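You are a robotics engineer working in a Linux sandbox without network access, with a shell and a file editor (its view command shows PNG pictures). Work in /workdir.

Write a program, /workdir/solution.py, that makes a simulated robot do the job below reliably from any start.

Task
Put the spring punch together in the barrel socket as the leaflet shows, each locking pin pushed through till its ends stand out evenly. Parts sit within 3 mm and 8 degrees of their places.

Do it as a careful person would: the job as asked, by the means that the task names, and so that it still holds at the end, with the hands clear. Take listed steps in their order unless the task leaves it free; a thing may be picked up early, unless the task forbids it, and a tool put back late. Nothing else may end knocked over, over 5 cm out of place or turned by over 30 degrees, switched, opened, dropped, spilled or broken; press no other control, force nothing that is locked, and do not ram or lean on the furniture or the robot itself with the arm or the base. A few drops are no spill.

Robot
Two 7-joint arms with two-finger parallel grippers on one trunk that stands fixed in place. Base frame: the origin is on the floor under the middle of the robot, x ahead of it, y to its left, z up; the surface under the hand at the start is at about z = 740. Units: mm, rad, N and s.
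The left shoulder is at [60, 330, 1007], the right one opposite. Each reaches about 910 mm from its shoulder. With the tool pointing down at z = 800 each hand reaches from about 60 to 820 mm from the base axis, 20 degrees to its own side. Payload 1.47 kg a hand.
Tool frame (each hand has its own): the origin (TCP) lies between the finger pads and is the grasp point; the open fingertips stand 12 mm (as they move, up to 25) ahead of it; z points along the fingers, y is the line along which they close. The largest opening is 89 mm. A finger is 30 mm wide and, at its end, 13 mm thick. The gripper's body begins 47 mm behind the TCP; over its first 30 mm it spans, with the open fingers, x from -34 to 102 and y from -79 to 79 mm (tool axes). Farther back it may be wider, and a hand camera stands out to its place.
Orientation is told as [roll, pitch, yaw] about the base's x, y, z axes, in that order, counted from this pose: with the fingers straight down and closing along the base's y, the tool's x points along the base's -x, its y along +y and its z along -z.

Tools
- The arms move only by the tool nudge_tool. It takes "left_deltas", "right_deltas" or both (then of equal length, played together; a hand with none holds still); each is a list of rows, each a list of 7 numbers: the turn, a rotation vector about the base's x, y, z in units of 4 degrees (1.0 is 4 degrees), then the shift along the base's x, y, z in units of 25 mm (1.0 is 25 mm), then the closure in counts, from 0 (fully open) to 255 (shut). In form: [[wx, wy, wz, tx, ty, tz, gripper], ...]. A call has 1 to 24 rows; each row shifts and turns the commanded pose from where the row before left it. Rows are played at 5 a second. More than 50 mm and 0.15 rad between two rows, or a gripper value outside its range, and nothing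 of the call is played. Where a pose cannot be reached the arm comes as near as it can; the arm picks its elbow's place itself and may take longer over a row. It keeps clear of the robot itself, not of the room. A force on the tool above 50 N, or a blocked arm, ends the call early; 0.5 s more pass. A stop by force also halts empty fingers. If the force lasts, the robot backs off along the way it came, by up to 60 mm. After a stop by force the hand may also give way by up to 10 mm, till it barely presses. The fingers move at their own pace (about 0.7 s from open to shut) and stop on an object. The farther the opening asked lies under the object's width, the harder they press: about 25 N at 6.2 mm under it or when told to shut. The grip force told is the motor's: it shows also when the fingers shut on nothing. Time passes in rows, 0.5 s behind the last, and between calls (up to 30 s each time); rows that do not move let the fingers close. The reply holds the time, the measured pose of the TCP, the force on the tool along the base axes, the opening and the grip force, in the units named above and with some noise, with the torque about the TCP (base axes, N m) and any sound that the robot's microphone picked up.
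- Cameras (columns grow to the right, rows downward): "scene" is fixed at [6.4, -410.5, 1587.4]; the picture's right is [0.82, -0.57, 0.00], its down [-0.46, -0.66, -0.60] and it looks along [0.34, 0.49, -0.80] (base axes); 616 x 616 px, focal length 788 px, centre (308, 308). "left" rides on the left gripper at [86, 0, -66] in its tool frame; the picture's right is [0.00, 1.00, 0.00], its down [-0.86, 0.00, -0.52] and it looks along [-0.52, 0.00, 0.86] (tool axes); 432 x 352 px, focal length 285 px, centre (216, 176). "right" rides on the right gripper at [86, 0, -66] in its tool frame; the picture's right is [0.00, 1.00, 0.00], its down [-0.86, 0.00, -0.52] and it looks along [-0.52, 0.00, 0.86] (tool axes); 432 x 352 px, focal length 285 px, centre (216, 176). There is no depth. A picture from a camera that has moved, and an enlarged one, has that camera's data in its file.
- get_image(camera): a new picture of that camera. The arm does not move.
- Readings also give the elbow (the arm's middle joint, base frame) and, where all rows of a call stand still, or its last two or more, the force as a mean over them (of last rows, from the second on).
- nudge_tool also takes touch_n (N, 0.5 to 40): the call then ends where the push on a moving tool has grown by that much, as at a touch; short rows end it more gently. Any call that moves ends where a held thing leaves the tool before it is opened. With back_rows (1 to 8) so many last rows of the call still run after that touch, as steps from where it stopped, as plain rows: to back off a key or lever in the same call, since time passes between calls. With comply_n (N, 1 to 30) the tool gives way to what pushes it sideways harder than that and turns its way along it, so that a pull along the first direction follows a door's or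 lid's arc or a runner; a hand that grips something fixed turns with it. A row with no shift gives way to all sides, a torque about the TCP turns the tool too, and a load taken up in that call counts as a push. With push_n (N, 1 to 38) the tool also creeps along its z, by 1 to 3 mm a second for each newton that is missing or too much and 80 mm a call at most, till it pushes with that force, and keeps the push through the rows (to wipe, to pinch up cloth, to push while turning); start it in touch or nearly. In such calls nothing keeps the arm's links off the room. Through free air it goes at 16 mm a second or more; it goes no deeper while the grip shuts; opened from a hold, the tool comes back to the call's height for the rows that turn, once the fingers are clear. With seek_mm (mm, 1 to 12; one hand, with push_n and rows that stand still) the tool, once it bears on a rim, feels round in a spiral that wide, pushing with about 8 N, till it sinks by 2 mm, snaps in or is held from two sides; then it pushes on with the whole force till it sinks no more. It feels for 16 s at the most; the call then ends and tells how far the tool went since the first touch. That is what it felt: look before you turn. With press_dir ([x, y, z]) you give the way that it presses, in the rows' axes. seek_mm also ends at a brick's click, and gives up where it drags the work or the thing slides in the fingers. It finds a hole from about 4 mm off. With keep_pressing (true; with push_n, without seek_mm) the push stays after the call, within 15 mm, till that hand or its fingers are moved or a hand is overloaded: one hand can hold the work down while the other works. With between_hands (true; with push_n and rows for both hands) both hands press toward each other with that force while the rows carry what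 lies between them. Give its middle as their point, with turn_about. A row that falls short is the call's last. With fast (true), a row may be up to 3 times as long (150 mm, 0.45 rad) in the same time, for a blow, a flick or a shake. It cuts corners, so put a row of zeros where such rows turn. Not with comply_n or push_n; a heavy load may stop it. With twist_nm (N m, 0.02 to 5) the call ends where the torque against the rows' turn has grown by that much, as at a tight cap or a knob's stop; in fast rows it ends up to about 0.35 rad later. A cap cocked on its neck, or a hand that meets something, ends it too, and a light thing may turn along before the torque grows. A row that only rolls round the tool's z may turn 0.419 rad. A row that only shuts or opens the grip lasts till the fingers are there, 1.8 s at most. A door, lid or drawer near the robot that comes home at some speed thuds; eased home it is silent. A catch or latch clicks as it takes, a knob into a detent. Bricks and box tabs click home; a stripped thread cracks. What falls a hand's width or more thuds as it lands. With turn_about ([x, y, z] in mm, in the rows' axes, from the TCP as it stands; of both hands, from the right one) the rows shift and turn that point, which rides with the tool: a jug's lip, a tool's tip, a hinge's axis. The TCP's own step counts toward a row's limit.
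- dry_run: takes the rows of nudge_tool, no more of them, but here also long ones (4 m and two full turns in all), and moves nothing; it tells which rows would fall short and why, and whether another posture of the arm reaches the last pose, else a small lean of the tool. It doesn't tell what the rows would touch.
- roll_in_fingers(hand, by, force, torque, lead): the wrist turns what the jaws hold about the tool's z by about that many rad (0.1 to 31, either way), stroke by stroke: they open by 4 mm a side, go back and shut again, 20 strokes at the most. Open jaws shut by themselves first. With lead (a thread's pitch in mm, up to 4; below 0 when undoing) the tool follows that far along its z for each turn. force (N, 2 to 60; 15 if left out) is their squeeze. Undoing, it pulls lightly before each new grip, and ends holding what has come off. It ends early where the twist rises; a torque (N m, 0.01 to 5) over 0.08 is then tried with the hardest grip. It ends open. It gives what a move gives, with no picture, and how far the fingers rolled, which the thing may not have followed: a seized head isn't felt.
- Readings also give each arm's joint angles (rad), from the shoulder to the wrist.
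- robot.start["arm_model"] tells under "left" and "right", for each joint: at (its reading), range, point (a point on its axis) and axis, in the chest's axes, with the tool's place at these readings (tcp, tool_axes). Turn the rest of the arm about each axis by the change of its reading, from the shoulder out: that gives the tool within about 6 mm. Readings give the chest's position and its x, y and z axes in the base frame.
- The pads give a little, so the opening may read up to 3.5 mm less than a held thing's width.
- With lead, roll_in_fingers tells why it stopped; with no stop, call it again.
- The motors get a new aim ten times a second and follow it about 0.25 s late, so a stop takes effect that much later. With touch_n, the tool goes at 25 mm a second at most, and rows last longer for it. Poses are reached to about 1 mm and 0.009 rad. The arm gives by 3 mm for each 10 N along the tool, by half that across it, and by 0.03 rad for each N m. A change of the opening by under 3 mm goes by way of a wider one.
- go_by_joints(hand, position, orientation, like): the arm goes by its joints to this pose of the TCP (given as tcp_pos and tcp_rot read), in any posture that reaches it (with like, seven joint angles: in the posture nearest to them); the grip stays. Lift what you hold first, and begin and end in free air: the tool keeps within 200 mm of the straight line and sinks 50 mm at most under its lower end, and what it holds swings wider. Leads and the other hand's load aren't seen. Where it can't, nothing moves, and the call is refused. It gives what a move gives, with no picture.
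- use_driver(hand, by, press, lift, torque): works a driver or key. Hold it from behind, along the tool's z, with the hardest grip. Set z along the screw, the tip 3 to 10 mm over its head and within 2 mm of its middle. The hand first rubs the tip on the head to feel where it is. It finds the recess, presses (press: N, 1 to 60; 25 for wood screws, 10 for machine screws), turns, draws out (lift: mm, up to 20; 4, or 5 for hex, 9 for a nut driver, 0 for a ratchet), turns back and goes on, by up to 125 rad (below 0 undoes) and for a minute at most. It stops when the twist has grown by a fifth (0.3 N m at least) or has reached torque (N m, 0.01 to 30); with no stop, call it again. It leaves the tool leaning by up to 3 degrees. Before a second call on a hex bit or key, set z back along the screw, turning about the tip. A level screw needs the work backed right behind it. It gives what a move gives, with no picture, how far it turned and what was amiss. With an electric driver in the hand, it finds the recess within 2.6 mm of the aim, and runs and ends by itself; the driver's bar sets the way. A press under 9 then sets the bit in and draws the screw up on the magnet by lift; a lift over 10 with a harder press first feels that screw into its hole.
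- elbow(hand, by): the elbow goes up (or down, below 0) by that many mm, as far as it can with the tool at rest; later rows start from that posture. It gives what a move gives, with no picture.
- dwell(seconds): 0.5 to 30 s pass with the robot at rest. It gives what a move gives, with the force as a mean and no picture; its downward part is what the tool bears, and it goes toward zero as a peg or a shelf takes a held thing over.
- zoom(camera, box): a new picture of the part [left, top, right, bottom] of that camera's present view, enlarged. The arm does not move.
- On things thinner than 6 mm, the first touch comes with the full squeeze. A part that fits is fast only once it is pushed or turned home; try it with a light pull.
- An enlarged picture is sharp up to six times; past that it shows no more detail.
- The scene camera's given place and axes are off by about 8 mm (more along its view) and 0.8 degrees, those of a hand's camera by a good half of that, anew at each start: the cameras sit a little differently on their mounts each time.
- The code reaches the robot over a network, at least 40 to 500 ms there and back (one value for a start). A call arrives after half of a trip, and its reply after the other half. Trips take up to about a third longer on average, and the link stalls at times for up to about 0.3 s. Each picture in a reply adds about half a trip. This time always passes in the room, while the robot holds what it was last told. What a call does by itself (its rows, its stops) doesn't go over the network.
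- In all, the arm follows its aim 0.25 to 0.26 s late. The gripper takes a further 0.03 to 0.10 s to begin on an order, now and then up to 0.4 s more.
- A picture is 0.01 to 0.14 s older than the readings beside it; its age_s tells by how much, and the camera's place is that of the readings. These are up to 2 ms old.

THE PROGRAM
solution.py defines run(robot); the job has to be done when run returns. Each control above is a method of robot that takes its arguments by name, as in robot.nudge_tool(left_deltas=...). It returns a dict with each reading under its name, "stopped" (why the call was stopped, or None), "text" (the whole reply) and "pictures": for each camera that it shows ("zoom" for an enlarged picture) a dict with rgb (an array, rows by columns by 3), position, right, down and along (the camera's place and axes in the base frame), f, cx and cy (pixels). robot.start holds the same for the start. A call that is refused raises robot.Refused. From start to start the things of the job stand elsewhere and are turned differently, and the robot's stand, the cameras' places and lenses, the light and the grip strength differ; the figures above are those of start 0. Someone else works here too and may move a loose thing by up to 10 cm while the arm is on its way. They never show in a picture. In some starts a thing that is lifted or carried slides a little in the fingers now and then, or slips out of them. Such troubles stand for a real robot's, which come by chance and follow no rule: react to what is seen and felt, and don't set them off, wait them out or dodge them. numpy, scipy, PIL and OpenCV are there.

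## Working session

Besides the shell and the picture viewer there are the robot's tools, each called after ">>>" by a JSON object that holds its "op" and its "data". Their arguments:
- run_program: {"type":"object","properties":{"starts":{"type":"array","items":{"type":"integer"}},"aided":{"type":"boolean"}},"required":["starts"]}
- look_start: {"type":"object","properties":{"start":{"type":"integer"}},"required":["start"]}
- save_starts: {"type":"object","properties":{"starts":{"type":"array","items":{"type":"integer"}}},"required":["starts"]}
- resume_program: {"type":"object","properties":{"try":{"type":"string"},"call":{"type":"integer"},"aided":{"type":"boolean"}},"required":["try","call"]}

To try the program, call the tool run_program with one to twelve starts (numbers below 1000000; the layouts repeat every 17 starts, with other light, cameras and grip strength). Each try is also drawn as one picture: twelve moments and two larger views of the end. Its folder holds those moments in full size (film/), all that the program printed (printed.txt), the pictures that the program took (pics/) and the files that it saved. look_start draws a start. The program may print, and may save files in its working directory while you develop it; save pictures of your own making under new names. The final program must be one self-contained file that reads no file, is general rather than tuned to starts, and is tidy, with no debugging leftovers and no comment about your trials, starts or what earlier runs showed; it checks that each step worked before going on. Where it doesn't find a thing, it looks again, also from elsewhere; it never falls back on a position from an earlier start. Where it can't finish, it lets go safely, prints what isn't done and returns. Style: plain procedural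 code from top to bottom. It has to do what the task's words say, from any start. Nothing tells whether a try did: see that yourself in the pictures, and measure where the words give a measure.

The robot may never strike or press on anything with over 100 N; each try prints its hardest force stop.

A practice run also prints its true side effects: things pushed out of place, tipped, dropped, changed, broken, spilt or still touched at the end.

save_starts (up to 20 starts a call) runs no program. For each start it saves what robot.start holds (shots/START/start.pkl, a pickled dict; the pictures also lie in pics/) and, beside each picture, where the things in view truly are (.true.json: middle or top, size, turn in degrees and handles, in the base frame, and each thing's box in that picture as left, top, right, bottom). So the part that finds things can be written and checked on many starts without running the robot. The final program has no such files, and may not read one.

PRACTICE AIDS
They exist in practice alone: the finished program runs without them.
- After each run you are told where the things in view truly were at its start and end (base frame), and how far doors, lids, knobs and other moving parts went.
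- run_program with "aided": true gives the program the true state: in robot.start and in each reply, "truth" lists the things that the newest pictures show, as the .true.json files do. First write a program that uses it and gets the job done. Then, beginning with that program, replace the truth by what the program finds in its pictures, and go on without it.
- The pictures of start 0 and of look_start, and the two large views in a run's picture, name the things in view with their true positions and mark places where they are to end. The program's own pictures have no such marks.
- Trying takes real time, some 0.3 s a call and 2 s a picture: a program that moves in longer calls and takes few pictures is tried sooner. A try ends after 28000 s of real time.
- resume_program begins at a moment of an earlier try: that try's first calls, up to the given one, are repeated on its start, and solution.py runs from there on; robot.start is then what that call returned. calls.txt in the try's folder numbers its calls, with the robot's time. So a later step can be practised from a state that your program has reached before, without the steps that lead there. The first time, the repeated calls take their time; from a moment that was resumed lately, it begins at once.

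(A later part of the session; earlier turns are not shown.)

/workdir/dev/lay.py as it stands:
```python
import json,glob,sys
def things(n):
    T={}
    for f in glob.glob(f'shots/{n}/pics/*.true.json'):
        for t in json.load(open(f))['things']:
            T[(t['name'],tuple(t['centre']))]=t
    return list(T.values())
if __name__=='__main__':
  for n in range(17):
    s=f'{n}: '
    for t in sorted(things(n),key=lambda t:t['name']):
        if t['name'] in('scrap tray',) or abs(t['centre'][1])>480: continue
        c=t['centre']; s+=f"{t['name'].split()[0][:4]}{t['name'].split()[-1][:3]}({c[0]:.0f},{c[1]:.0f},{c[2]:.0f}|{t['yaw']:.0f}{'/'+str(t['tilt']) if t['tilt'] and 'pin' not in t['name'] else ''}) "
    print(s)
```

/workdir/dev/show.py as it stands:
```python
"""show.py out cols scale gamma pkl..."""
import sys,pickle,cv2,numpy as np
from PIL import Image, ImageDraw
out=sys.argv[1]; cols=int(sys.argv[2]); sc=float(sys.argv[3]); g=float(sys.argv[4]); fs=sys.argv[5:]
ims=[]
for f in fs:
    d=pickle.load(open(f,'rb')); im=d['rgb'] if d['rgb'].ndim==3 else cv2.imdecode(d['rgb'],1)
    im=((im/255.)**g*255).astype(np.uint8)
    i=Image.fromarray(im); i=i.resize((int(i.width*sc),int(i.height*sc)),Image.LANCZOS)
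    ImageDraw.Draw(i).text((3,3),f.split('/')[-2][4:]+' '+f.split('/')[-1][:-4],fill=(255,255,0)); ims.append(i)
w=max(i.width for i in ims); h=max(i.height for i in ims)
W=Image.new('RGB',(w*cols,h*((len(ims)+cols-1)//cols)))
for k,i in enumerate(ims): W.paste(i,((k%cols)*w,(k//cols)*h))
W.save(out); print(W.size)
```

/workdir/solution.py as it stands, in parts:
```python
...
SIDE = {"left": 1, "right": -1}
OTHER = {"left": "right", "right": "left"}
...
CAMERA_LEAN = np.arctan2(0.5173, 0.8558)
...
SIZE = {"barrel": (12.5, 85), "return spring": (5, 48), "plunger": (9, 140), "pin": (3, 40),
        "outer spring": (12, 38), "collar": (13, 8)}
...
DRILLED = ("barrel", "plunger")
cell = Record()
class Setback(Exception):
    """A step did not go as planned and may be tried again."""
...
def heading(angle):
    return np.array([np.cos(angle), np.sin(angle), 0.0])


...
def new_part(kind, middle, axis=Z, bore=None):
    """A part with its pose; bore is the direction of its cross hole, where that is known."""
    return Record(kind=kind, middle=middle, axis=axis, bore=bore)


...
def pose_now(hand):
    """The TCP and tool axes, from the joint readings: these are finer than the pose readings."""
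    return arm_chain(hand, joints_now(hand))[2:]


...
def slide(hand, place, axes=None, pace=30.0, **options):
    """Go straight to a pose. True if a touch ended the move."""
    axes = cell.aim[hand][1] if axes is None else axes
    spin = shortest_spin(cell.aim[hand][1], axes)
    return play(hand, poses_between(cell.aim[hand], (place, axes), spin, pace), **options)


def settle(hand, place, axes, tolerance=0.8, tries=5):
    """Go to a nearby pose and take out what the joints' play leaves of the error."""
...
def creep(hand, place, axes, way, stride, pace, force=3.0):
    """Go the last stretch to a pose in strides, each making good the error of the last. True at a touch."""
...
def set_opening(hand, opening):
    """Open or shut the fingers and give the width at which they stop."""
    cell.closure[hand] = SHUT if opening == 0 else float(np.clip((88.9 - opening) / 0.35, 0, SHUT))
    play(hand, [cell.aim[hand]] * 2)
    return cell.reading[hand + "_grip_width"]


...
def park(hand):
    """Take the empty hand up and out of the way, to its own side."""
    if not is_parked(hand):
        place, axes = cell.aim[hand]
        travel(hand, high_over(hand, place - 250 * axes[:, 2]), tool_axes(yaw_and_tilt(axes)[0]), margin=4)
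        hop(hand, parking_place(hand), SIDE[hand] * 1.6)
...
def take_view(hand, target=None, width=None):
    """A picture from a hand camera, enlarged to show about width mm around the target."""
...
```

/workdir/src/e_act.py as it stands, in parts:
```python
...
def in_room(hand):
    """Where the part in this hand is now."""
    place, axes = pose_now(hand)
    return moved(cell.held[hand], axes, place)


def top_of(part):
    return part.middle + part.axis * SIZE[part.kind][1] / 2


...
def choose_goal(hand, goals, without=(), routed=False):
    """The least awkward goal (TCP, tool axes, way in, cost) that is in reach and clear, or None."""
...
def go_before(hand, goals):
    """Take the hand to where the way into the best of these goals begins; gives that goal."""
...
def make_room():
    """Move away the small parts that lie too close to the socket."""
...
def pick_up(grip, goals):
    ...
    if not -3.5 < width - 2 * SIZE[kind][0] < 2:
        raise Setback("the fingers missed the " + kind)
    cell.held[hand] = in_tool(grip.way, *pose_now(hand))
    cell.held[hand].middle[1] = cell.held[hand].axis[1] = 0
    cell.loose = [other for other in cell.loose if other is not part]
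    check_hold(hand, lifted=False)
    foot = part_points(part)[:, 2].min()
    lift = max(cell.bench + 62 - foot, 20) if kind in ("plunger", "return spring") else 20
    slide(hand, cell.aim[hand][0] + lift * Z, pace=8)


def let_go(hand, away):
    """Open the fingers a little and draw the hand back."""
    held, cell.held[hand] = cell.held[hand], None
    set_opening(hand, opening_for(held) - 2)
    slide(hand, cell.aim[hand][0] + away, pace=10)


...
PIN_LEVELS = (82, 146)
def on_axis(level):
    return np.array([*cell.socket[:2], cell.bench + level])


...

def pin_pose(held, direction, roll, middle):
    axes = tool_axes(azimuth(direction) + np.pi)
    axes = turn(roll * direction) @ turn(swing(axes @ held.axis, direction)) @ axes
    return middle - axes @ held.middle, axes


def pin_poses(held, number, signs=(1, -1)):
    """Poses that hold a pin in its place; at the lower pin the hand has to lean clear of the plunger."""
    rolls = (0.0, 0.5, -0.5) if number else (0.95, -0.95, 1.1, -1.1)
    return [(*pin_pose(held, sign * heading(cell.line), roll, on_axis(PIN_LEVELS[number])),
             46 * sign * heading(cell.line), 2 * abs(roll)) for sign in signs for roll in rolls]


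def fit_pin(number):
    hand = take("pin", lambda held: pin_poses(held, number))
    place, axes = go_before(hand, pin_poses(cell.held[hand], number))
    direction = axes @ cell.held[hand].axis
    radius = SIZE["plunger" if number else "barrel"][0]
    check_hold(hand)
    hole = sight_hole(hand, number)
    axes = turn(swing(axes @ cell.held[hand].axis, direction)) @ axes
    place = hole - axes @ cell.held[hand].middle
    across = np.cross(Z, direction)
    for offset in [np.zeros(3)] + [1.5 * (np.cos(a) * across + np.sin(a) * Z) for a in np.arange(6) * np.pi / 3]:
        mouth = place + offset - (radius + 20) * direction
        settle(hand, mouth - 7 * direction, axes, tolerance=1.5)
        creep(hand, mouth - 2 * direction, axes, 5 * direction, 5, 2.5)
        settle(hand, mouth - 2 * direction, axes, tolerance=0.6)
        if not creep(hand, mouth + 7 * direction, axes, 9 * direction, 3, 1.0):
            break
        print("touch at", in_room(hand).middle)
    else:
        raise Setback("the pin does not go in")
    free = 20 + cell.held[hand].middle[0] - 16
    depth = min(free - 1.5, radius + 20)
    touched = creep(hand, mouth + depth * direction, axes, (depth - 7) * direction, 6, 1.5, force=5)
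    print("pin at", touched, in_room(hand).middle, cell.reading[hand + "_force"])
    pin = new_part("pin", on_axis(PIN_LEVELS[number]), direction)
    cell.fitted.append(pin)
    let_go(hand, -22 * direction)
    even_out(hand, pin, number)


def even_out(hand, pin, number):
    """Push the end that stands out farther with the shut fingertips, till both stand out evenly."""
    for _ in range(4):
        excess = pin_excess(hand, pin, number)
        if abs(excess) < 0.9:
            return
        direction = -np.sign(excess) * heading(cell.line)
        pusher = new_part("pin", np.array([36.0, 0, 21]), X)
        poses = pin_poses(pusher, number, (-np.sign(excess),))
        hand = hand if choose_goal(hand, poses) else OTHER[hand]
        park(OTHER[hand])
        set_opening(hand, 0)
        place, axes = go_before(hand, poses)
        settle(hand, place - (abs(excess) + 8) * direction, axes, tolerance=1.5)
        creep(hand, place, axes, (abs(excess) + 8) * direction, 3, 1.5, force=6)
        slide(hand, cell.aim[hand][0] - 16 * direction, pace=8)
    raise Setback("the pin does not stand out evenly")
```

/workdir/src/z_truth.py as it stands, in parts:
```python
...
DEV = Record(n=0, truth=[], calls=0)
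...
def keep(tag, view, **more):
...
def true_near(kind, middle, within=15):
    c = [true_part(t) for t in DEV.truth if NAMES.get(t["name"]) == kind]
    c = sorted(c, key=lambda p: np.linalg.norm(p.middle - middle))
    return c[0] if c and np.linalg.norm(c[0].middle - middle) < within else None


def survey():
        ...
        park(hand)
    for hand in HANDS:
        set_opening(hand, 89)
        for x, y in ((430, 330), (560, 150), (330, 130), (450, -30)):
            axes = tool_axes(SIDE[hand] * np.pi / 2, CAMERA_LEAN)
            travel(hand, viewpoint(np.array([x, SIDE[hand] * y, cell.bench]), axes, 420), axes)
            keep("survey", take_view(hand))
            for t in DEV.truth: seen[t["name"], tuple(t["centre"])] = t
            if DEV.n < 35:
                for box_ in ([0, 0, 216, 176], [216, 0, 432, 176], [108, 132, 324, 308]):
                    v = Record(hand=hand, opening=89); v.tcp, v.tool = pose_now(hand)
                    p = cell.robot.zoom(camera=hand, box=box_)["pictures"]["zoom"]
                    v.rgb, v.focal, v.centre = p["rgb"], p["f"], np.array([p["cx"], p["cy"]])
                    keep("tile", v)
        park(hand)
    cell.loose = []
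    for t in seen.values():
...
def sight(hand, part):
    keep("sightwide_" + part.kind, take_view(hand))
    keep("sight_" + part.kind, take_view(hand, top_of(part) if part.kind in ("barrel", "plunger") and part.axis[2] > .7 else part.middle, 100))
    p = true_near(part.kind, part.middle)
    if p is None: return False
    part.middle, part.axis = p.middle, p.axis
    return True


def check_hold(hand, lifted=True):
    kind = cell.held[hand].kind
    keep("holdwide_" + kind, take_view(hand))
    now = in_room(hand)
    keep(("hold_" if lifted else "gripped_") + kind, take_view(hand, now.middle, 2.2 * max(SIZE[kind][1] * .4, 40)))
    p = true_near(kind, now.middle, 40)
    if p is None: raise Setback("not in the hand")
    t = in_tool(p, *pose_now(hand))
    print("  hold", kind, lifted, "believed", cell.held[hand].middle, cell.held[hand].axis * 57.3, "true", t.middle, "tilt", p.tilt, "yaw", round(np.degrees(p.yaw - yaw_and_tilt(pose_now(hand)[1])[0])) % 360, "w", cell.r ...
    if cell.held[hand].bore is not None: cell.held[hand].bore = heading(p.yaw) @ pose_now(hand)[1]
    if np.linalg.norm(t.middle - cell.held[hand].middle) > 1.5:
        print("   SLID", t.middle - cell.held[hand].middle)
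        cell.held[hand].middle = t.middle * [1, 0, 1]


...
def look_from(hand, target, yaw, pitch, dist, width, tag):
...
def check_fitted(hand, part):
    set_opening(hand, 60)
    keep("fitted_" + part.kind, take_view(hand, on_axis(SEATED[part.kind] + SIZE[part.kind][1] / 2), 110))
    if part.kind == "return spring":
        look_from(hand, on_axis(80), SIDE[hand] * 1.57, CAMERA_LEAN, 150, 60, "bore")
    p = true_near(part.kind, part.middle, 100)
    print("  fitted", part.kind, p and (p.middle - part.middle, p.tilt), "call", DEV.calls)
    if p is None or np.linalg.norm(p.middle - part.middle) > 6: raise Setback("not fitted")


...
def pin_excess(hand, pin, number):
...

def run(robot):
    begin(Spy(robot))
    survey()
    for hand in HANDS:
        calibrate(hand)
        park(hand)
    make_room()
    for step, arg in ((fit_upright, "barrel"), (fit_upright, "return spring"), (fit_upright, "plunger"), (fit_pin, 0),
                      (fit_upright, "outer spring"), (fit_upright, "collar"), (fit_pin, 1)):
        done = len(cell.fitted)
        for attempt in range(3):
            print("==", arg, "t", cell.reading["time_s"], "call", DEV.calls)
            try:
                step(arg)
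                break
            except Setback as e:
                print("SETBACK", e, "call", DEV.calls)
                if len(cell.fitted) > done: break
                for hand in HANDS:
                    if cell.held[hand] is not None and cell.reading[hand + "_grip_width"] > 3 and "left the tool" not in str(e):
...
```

View /tmp/a.png

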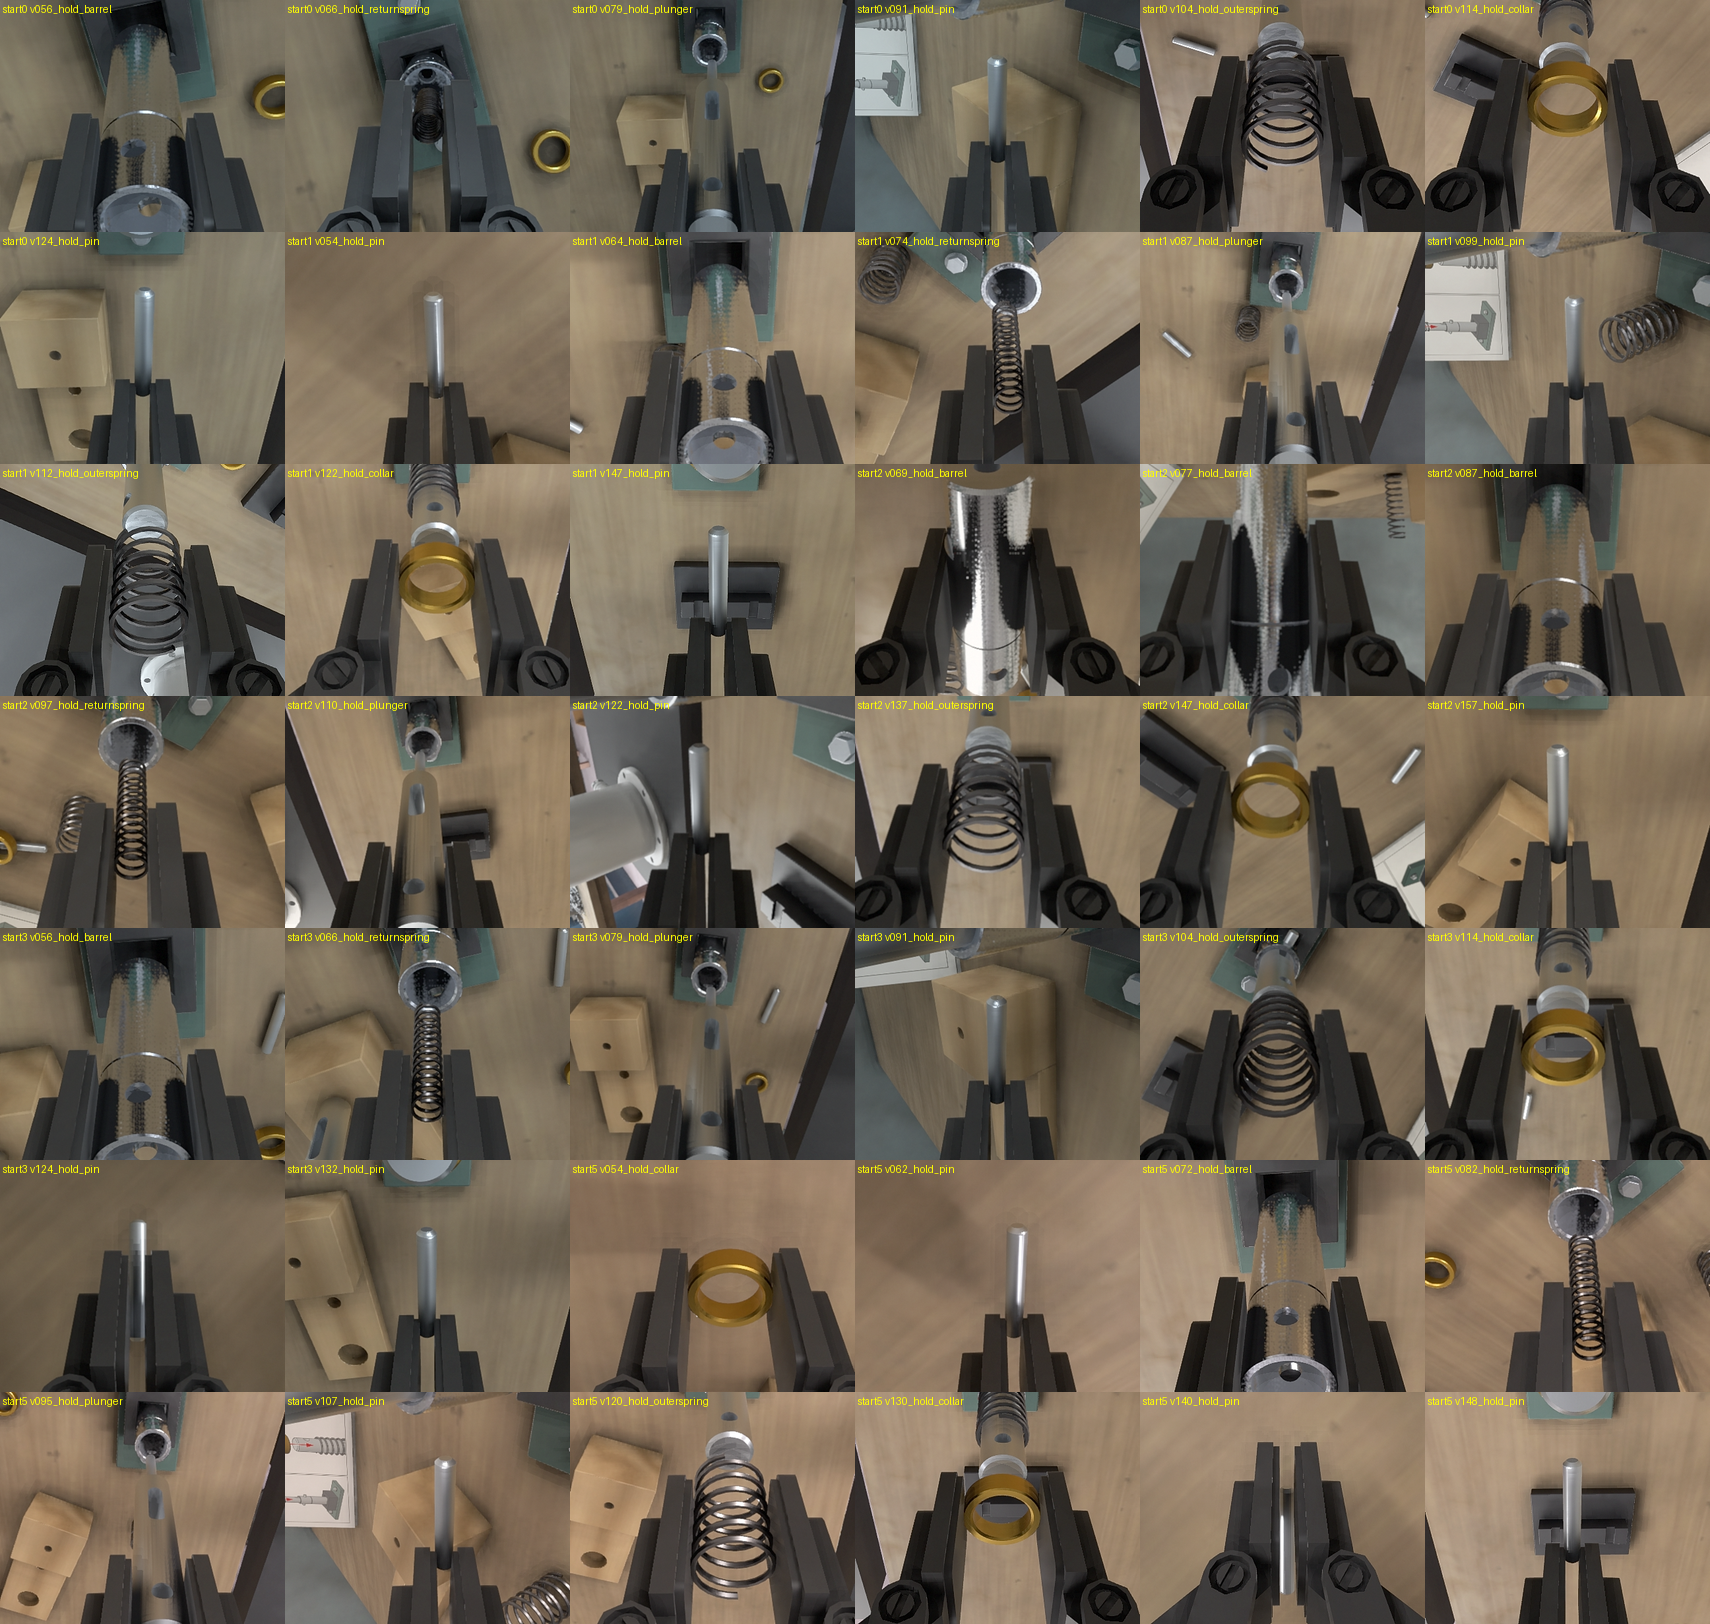

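View /tmp/b.png

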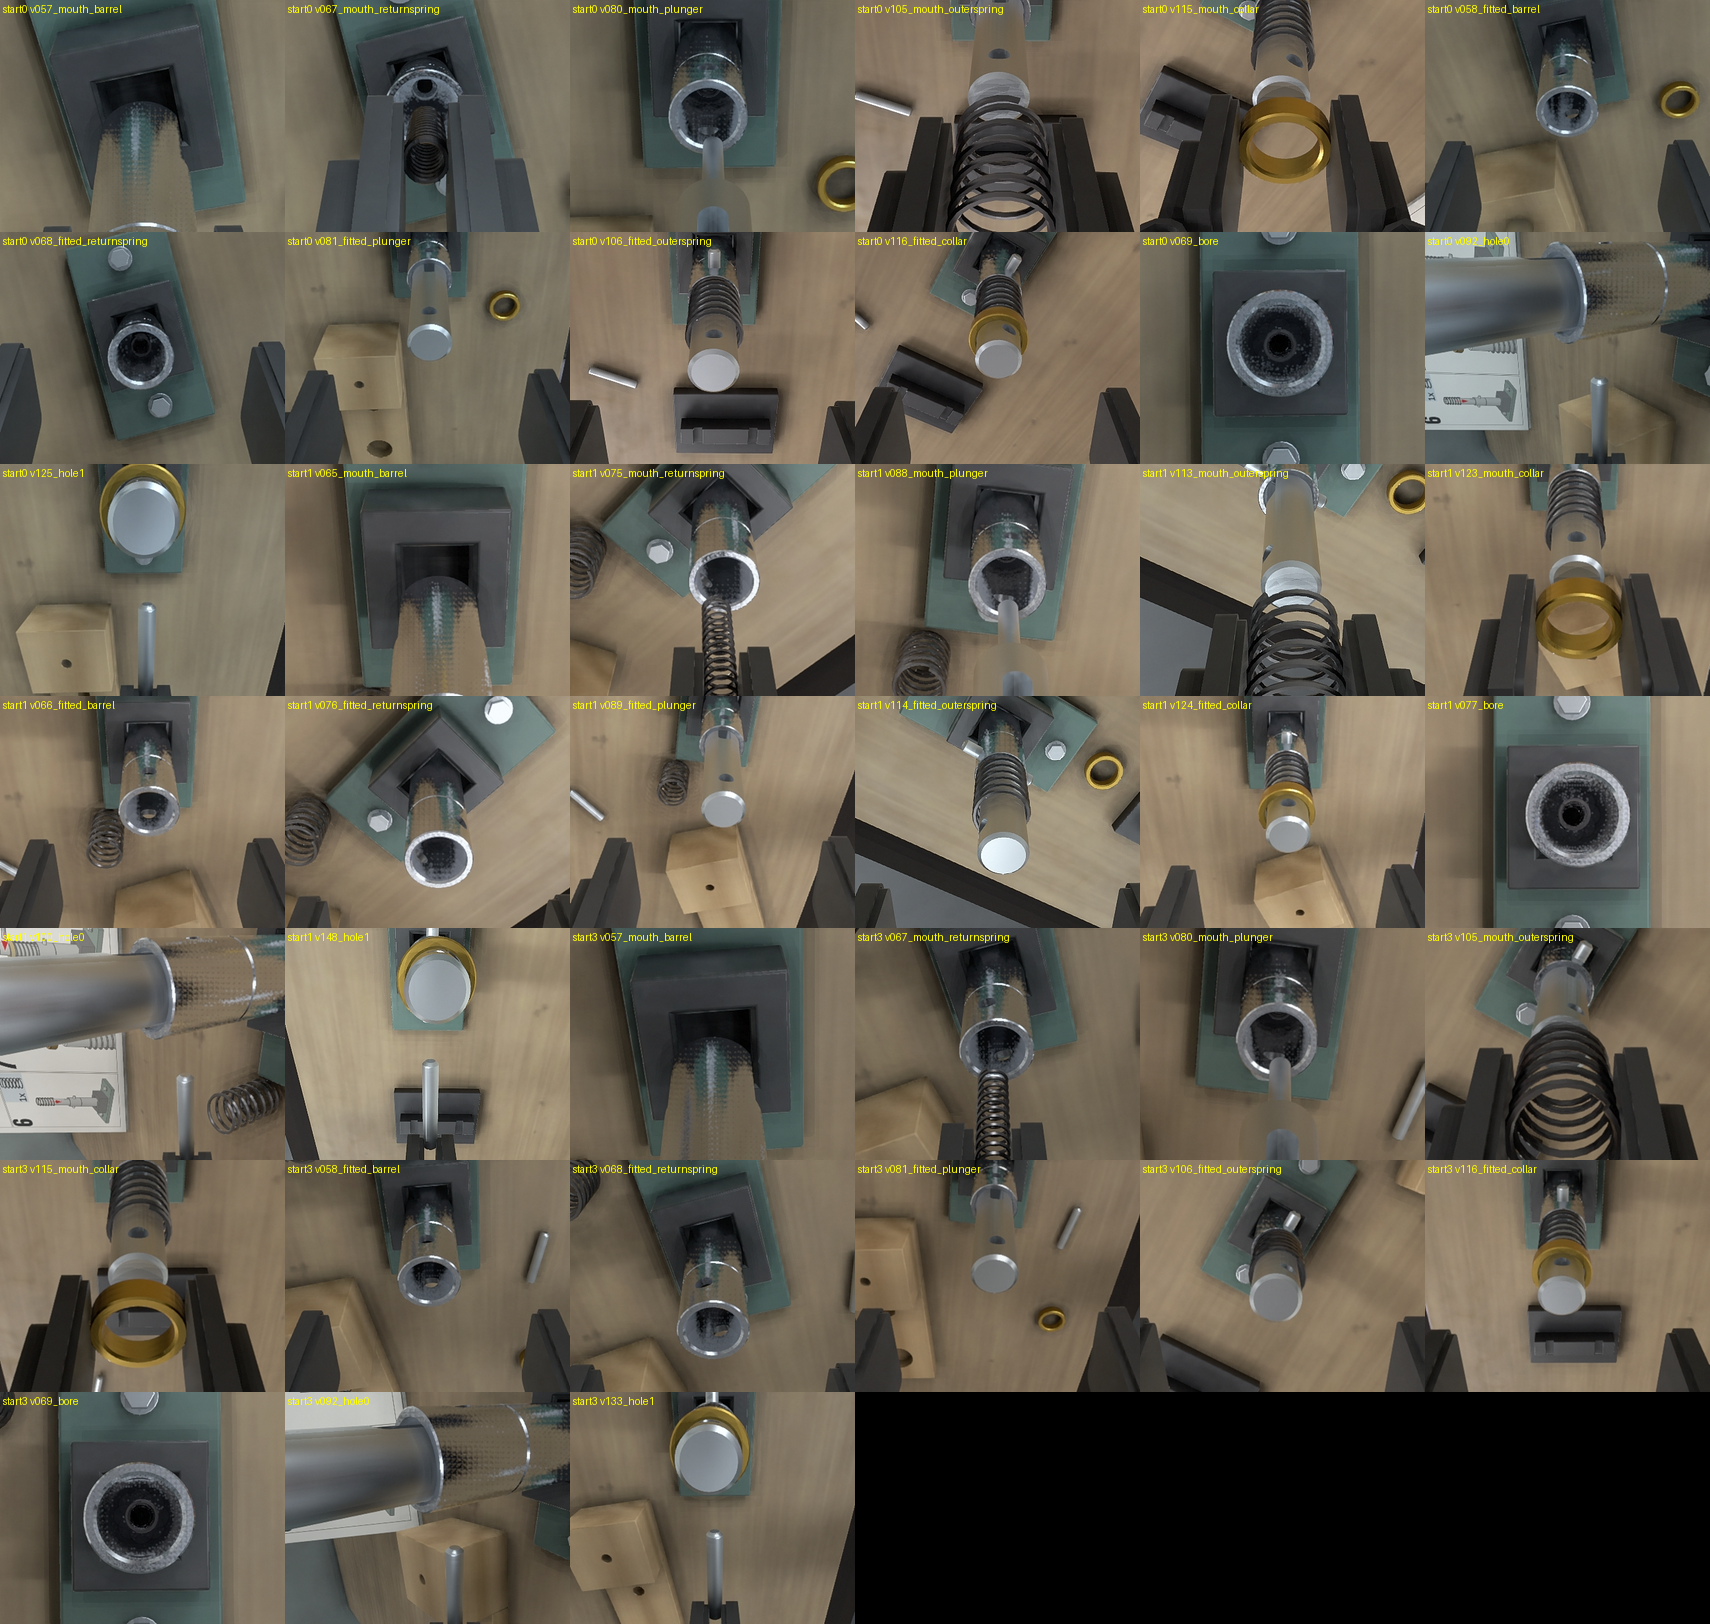

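```bash
cd /workdir && for s in 0 1 3; do echo "--- $s"; grep -E "^== [01]|pin at|  pin |hold pin|touch at" runs/017_start$s/printed.txt | cut -c1-220; done; tail -20 runs/017_start6/printed.txt | cut -c1-250; sed -n 1,3p runs/017_start0/calls.txt
```

```text
--- 0
== 0 t 330.6 call 221
  hold pin False believed [26.9  0.  22.9] [57.3  0.  -0. ] true [26.9 -0.3 22.9] tilt 2 yaw 180 w 6.3 call 239
  hold pin True believed [26.9  0.  22.9] [57.3  0.  -0. ] true [26.2  0.6 22.9] tilt 50 yaw 180 w 6.3 call 243
pin at True [318.9  -4.  822.7] [0.0, 0.9, 0.3]
  pin (array([-0.3,  9.6,  0. ]), -91) call 262
  pin (array([-0.3,  0.6,  0. ]), -90) call 279
== 1 t 547.5 call 355
  hold pin False believed [28.7  0.  23.3] [57.3  0.   0.2] true [28.7  0.5 23.3] tilt 7 yaw 359 w 6.1 call 372
  hold pin True believed [28.7  0.  23.3] [57.3  0.   0.2] true [29.3 -0.1 22.6] tilt 7 yaw 359 w 6.1 call 377
pin at False [318.5  -8.3 885.7] [-0.3, 0.5, 1.7]
  pin (array([-0.3,  3.6, -1. ]), 90) call 400
  pin (array([-0.3,  0.6, -1. ]), 89) call 415
--- 1
  hold pin False believed [28.9  0.  22.8] [57.3  0.  -0.1] true [29.4 -0.6 22.8] tilt 12 yaw 182 w 5.9 call 108
  hold pin True believed [28.9  0.  22.8] [57.3  0.  -0.1] true [29.5 -0.1 22. ] tilt 13 yaw 182 w 5.9 call 115
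== 0 t 346.6 call 256
  hold pin False believed [29.6  0.  21.8] [57.3  0.  -0.5] true [29.5 -0.  21.8] tilt 13 yaw 182 w 6.0 call 272
  hold pin True believed [29.6  0.  21.8] [57.3  0.  -0.5] true [29.  -0.3 22.5] tilt 41 yaw 181 w 6.0 call 277
pin at True [ 317.6 -102.4  822.3] [-0.4, 1.5, 2.6]
  pin (array([0.7, 8.6, 0. ]), -90) call 299
  pin (array([-0.3,  0.6,  0. ]), -91) call 319
== 1 t 556.9 call 402
  hold pin False believed [27.8  0.  22. ] [57.3  0.  -0.1] true [28.7  0.4 22. ] tilt 4 yaw 181 w 6.0 call 419
== 1 t 624.7 call 450
  hold pin False believed [29.2  0.  22.3] [57.3  0.  -0.4] true [29.2  0.7 22.3] tilt 169 yaw 0 w 5.9 call 466
  hold pin True believed [29.2  0.  22.3] [57.3  0.  -0.4] true [29.5 -0.  22.3] tilt 169 yaw 1 w 5.9 call 470
pin at False [ 316.7 -109.4  886.4] [0.9, -0.1, -0.2]
  pin (array([-0.3, -1.4, -1. ]), -90) call 494
  pin (array([-0.3, -0.4, -1. ]), -90) call 509
--- 3
== 0 t 248.5 call 222
  hold pin False believed [27.5  0.  22.5] [57.3  0.  -0. ] true [27.5  0.3 22.5] tilt 2 yaw 180 w 6.0 call 240
  hold pin True believed [27.5  0.  22.5] [57.3  0.  -0. ] true [26.6  0.5 22.3] tilt 57 yaw 180 w 6.0 call 246
touch at [318.5 -81.5 821.6]
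pin at True [ 320.  -104.   822.7] [0.0, 0.7, 0.6]
  pin (array([-0.3,  9.6,  0. ]), -93) call 271
  pin (array([-0.3,  0.6,  0. ]), -90) call 289
== 1 t 418.8 call 368
  hold pin False believed [-4.6  0.  32.4] [-40.2   0.  -40.9] true [-4.6  0.2 32.4] tilt 2 yaw 179 w 6.0 call 385
  hold pin True believed [-4.6  0.  32.4] [-40.2   0.  -40.9] true [-4.5  0.3 32.1] tilt 2 yaw 180 w 6.0 call 391
  hold pin False believed [27.8  0.  23.1] [57.3  0.   0. ] true [27.8 -0.2 23.1] tilt 13 yaw 179 w 5.8 call 411
  hold pin True believed [27.8  0.  23.1] [57.3  0.   0. ] true [28.8  0.7 22.4] tilt 13 yaw 179 w 5.8 call 417
pin at False [ 317.5 -109.5  886.7] [-1.1, -0.4, -1.8]
  pin (array([-0.3, 13.6, -1. ]), -88) call 439
  pin (array([-0.3,  2.6, -1. ]), -90) call 458
  pin (array([-0.3,  2.6, -1. ]), -90) call 473
  pin (array([-0.3,  0.6, -1. ]), -90) call 488
    make_room()
    ~~~~~~~~~^^
  File "solution.py", line 677, in make_room
    move_aside(parts[:1], (lambda held: pin_poses(held, 1)) if parts[0].kind == "pin" else seat_poses)
    ~~~~~~~~~~^^^^^^^^^^^^^^^^^^^^^^^^^^^^^^^^^^^^^^^^^^^^^^^^^^^^^^^^^^^^^^^^^^^^^^^^^^^^^^^^^^^^^^^^
  File "solution.py", line 645, in move_aside
    put_down(grip.hand, in_room(grip.hand).axis, goals)
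    ~~~~~~~~^^^^^^^^^^^^^^^^^^^^^^^^^^^^^^^^^^^^^^^^^^^
  File "solution.py", line 708, in put_down
    go_before(hand, [option])
    ~~~~~~~~~^^^^^^^^^^^^^^^^
  File "solution.py", line 613, in go_before
    travel(hand, place - way, axes)
    ~~~~~~^^^^^^^^^^^^^^^^^^^^^^^^^
  File "solution.py", line 403, in travel
    play(hand, poses)
    ~~~~^^^^^^^^^^^^^
  File "solution.py", line 298, in play
    raise Setback(reason)
<run_path>.Setback: stopped in row 1 (left hand): the held thing left the tool; the commanded pose is now the measured one
1 0.9 s nudge_tool
2 3.8 s go_by_joints
3 5.0 s nudge_tool
```

```bash
cd /workdir && ls runs/017_start6 | tail -12; head -8 runs/017_start6/printed.txt | cut -c1-300; python3 dev/show.py /tmp/a.png 4 1 0.8 $(ls runs/017_start6/v*.pkl | tail -6) runs/017_start0/v09{3,4}_even0.pkl runs/017_start0/v*_even1.pkl
```

```text
v051_sightwide_barrel.pkl
v052_sight_barrel.pkl
v053_holdwide_barrel.pkl
v054_gripped_barrel.pkl
v055_holdwide_barrel.pkl
v056_hold_barrel.pkl
v057_sightwide_pin.pkl
v058_sight_pin.pkl
v059_sightwide_pin.pkl
v060_sight_pin.pkl
v061_holdwide_pin.pkl
v062_gripped_pin.pkl
survey: [('barrel', [288.0, 93.0, 782.0]), ('return spring', [354.0, 214.0, 768.0]), ('plunger', [346.0, 157.0, 816.0]), ('pin', [306.0, 25.0, 751.0]), ('outer spring', [429.0, 160.0, 759.0]), ('collar', [226.0, -63.0, 744.0]), ('pin', [396.0, -78.0, 743.0])] ['robot', 'stand', 'leaflet', 'rest', 's
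  azimuth barrel 26
  hold barrel False believed [ 0.3  0.  43.8] [  0.2   0.  -57.3] true [ 0.3 -0.3 42.8] tilt 0 yaw 191 w 24.8 call 108
  hold barrel True believed [ 0.3  0.  43.8] [  0.2   0.  -57.3] true [ 0.4 -0.2 45.1] tilt 0 yaw 191 w 24.8 call 112
  hold pin False believed [26.7  0.  22.4] [57.3  0.   0.2] true [26.7 -0.2 22.4] tilt 52 yaw 180 w 6.2 call 132
   STOP 134 stopped in row 1 (left hand): the held thing left the tool; the commanded pose is now the measured one
Traceback (most recent call last):
(1728, 1056)
```

View /tmp/a.png

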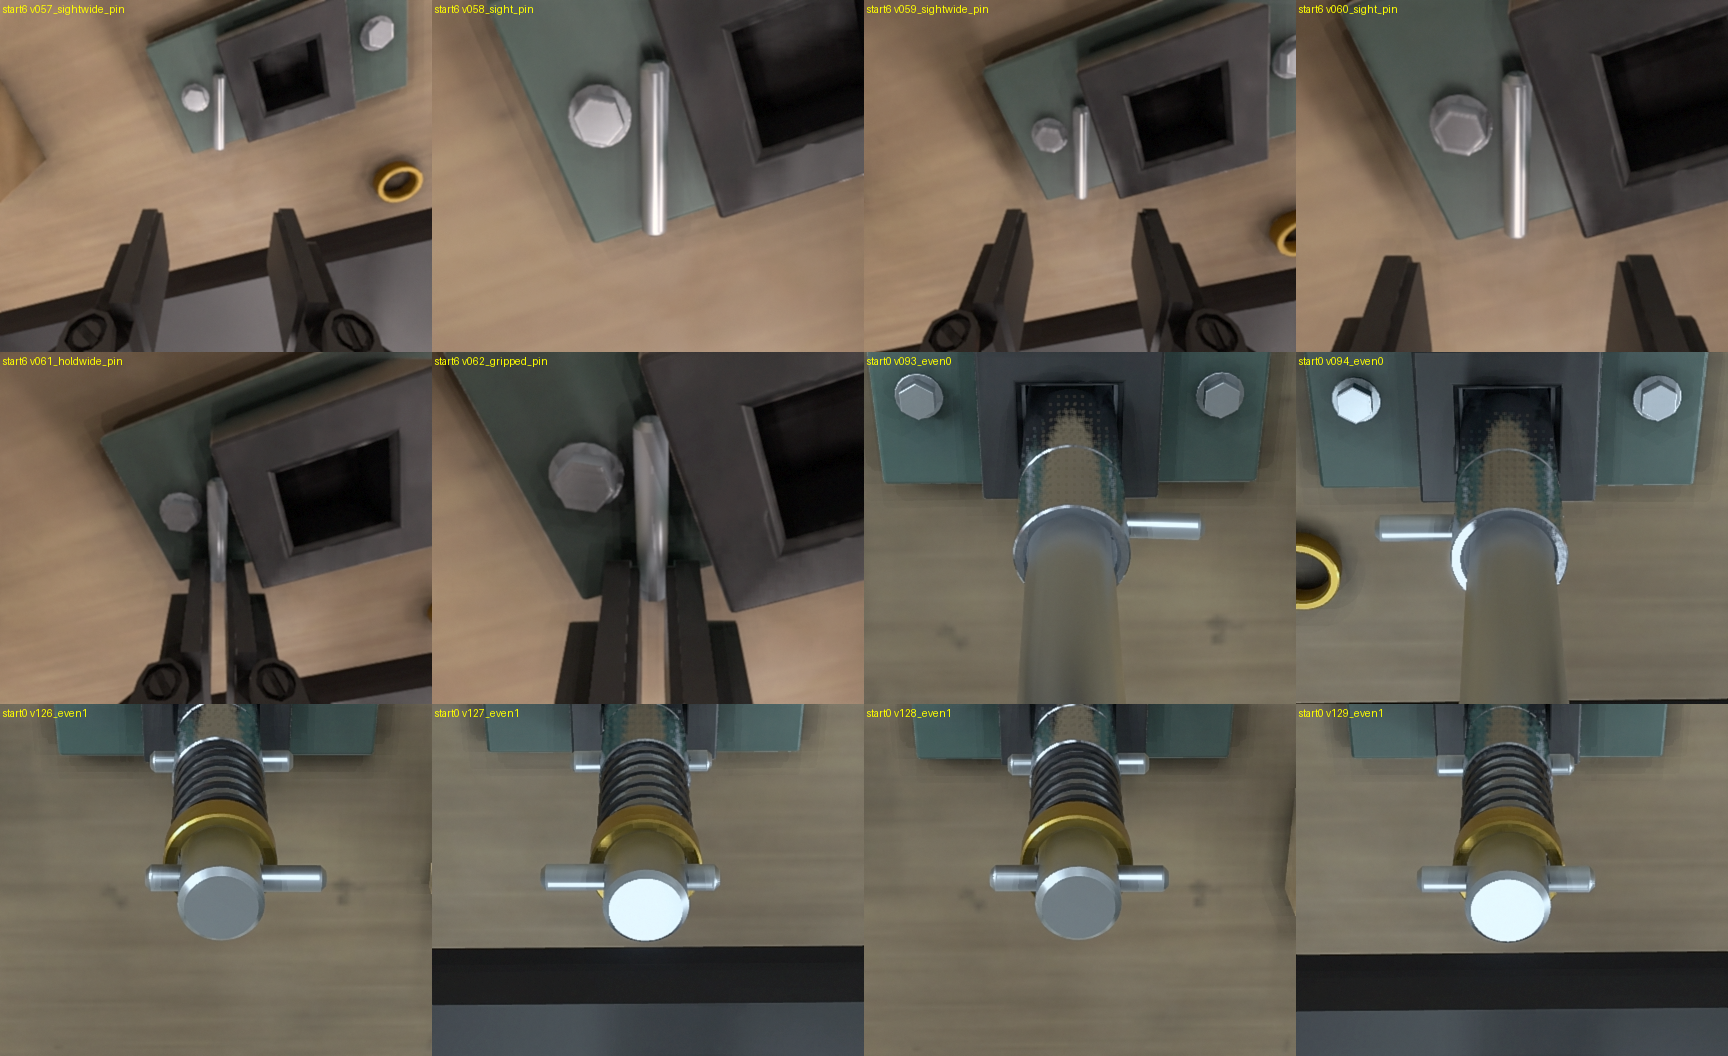

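```bash
cd /workdir && python3 - <<'E'
import re
s=open('src/e_act.py').read()
old=s[s.index("    pin = new_part(\"pin\", on_axis(PIN_LEVELS[number]), direction)"):]
new='''    pin = new_part("pin", on_axis(PIN_LEVELS[number]), direction)
    cell.fitted.append(pin)
    pin_note(hand, pin, "before")
    let_go(hand, -26 * direction)
    pin_note(hand, pin, "released")
    set_opening(hand, 0)
    push_pin(hand, hole - axes @ PUSHER.middle, axes, direction)
    even_out(hand, pin, number)


def push_pin(hand, place, axes, direction):
    """Push a pin with the side of the shut fingertips till the hand is at this place, and draw back."""
    way = ((place - pose_now(hand)[0]) @ direction) * direction
    settle(hand, place - way, axes, tolerance=1.5)
    if creep(hand, place, axes, way, 4, 1.5, force=8):
        print("push touch", (place - pose_now(hand)[0]) @ direction)
    slide(hand, cell.aim[hand][0] - 16 * direction, pace=8)


def even_out(hand, pin, number):
    """Push the end that stands out farther, till both stand out evenly."""
    for _ in range(4):
        excess = pin_excess(hand, pin, number)
        if abs(excess) < 1.2:
            return
        direction = -np.sign(excess) * heading(cell.line)
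        poses = pin_poses(PUSHER, number, (-np.sign(excess),))
        hand = hand if choose_goal(hand, poses) else OTHER[hand]
        park(OTHER[hand])
        set_opening(hand, 0)
        place, axes = go_before(hand, poses)
        slide(hand, place - (abs(excess) + 8) * direction, pace=8)
        push_pin(hand, place, axes, direction)
    raise Setback("the pin does not stand out evenly")
'''
s=s.replace(old,new)
s=s.replace('''def pin_pose(held''','''# A pin that is being pushed lies so against the side of the shut fingertips.
PUSHER = new_part("pin", np.array([36.0, 0, 21]), X)


def pin_pose(held''')
s=s.replace('''    slide(hand, cell.aim[hand][0] + lift * Z, pace=8)
''','''    slide(hand, cell.aim[hand][0] + lift * Z, pace=8)
    check_hold(hand, lifted="lifted")
''')
open('src/e_act.py','w').write(s)
s=open('src/z_truth.py').read()
s=s.replace('''    keep("holdwide_" + kind, take_view(hand))
    now = in_room(hand)
    keep(("hold_" if lifted else "gripped_") + kind, take_view(hand, now.middle, 2.2 * max(SIZE[kind][1] * .4, 40)))
''','''    now = in_room(hand)
    keep(("hold_" if lifted else "gripped_") + kind, take_view(hand, top_of(now) - 12 * now.axis if kind in DRILLED else now.middle, 75))
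''')
s=s.replace('''    keep("sightwide_" + part.kind, take_view(hand))
''','')
s=s.replace('''    if part.kind == "return spring":
        look_from(hand, on_axis(80), SIDE[hand] * 1.57, CAMERA_LEAN, 150, 60, "bore")''','''    if part.kind in ("barrel", "return spring"):
        look_from(hand, on_axis(80), SIDE[hand] * 1.57, CAMERA_LEAN, 150, 60, "bore_" + part.kind)''')
s=s.replace('''def run(robot):''','''def pin_note(hand, pin, tag):
    keep("pin" + tag, take_view(hand, pin.middle, 90))
    p = true_near("pin", pin.middle, 40)
    print("  pin", tag, p and ((p.middle - pin.middle) @ pin.axis, round(np.degrees(p.yaw))), "call", DEV.calls)


def run(robot):''')
s=s.replace('''    make_room()
    for step, arg in ((fit_upright, "barrel"),''','''    for step, arg in ((lambda a: make_room(), "room"), (fit_upright, "barrel"),''')
s=s.replace('''            if DEV.n < 35:''','''            if True:''')
s=s.replace('''        for attempt in range(3):
            print("==", arg''','''        for attempt in range(4):
            print("==", arg''')
open('src/z_truth.py','w').write(s)
E
./mk.sh solution.py a_head b_motion c_cam e_act z_truth; cat mk.sh; python3 -c "
import ast;ast.parse(open('solution.py').read())"; python3 - <<'E'
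import sys; sys.path.insert(0,'/workdir/dev')
from lay import things
import os; os.chdir('/workdir')
for n in range(17):
    print(n,[(t['name'],t['centre'],t['yaw'],t['size']) for t in things(n) if t['name']=='scrap tray' or abs(t['centre'][1])>480])
E
```

```text
#!/bin/bash
cd /workdir/src; out=$1; shift; cat "$@" > $out
0 [('scrap tray', [442.0, -550.0, 754.0], -90.0, [140.0, 90.0, 28.0])]
1 []
2 []
3 []
4 []
5 []
6 []
7 []
8 []
9 []
10 []
11 []
12 []
13 []
14 []
15 []
16 []cat: a_head: No such file or directory
cat: b_motion: No such file or directory
cat: c_cam: No such file or directory
cat: e_act: No such file or directory
cat: z_truth: No such file or directory
```

```bash
cd /workdir && cat > mk.sh <<'E'
#!/bin/bash
out=$1; shift; : > $out.tmp
for p in "$@"; do cat /workdir/src/$p.py >> $out.tmp; done; mv $out.tmp $out
E
rm -f src/solution.py; ./mk.sh solution.py a_head b_motion c_cam e_act z_truth; python3 -c "
import ast;ast.parse(open('solution.py').read())"; wc -l solution.py; python3 - <<'E'
import pickle,glob
for s in (0,1,2,3,5,6):
    seen={}
    for f in glob.glob(f'/workdir/runs/017_start{s}/v*_survey.pkl'):
        for t in pickle.load(open(f,'rb'))['truth']:
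            if abs(t['centre'][1])>400 or t['name']=='scrap tray': seen[t['name'],tuple(t['centre'])]=(t['yaw'],t['size'])
    print(s,seen)
E
```

```text
1155 solution.py
0 {('scrap tray', (442.0, -550.0, 754.0)): (-90.0, [140.0, 90.0, 28.0]), ('leaflet', (641.0, -750.0, 873.0)): (-90.0, [420.0, 193.0, 265.0])}
1 {('scrap tray', (442.0, -650.0, 754.0)): (-90.0, [140.0, 90.0, 28.0])}
2 {('scrap tray', (442.0, -650.0, 754.0)): (-90.0, [140.0, 90.0, 28.0])}
3 {('scrap tray', (442.0, -650.0, 754.0)): (-90.0, [140.0, 90.0, 28.0])}
5 {('scrap tray', (442.0, -650.0, 754.0)): (-90.0, [140.0, 90.0, 28.0])}
6 {('scrap tray', (442.0, -550.0, 754.0)): (-90.0, [140.0, 90.0, 28.0])}
```

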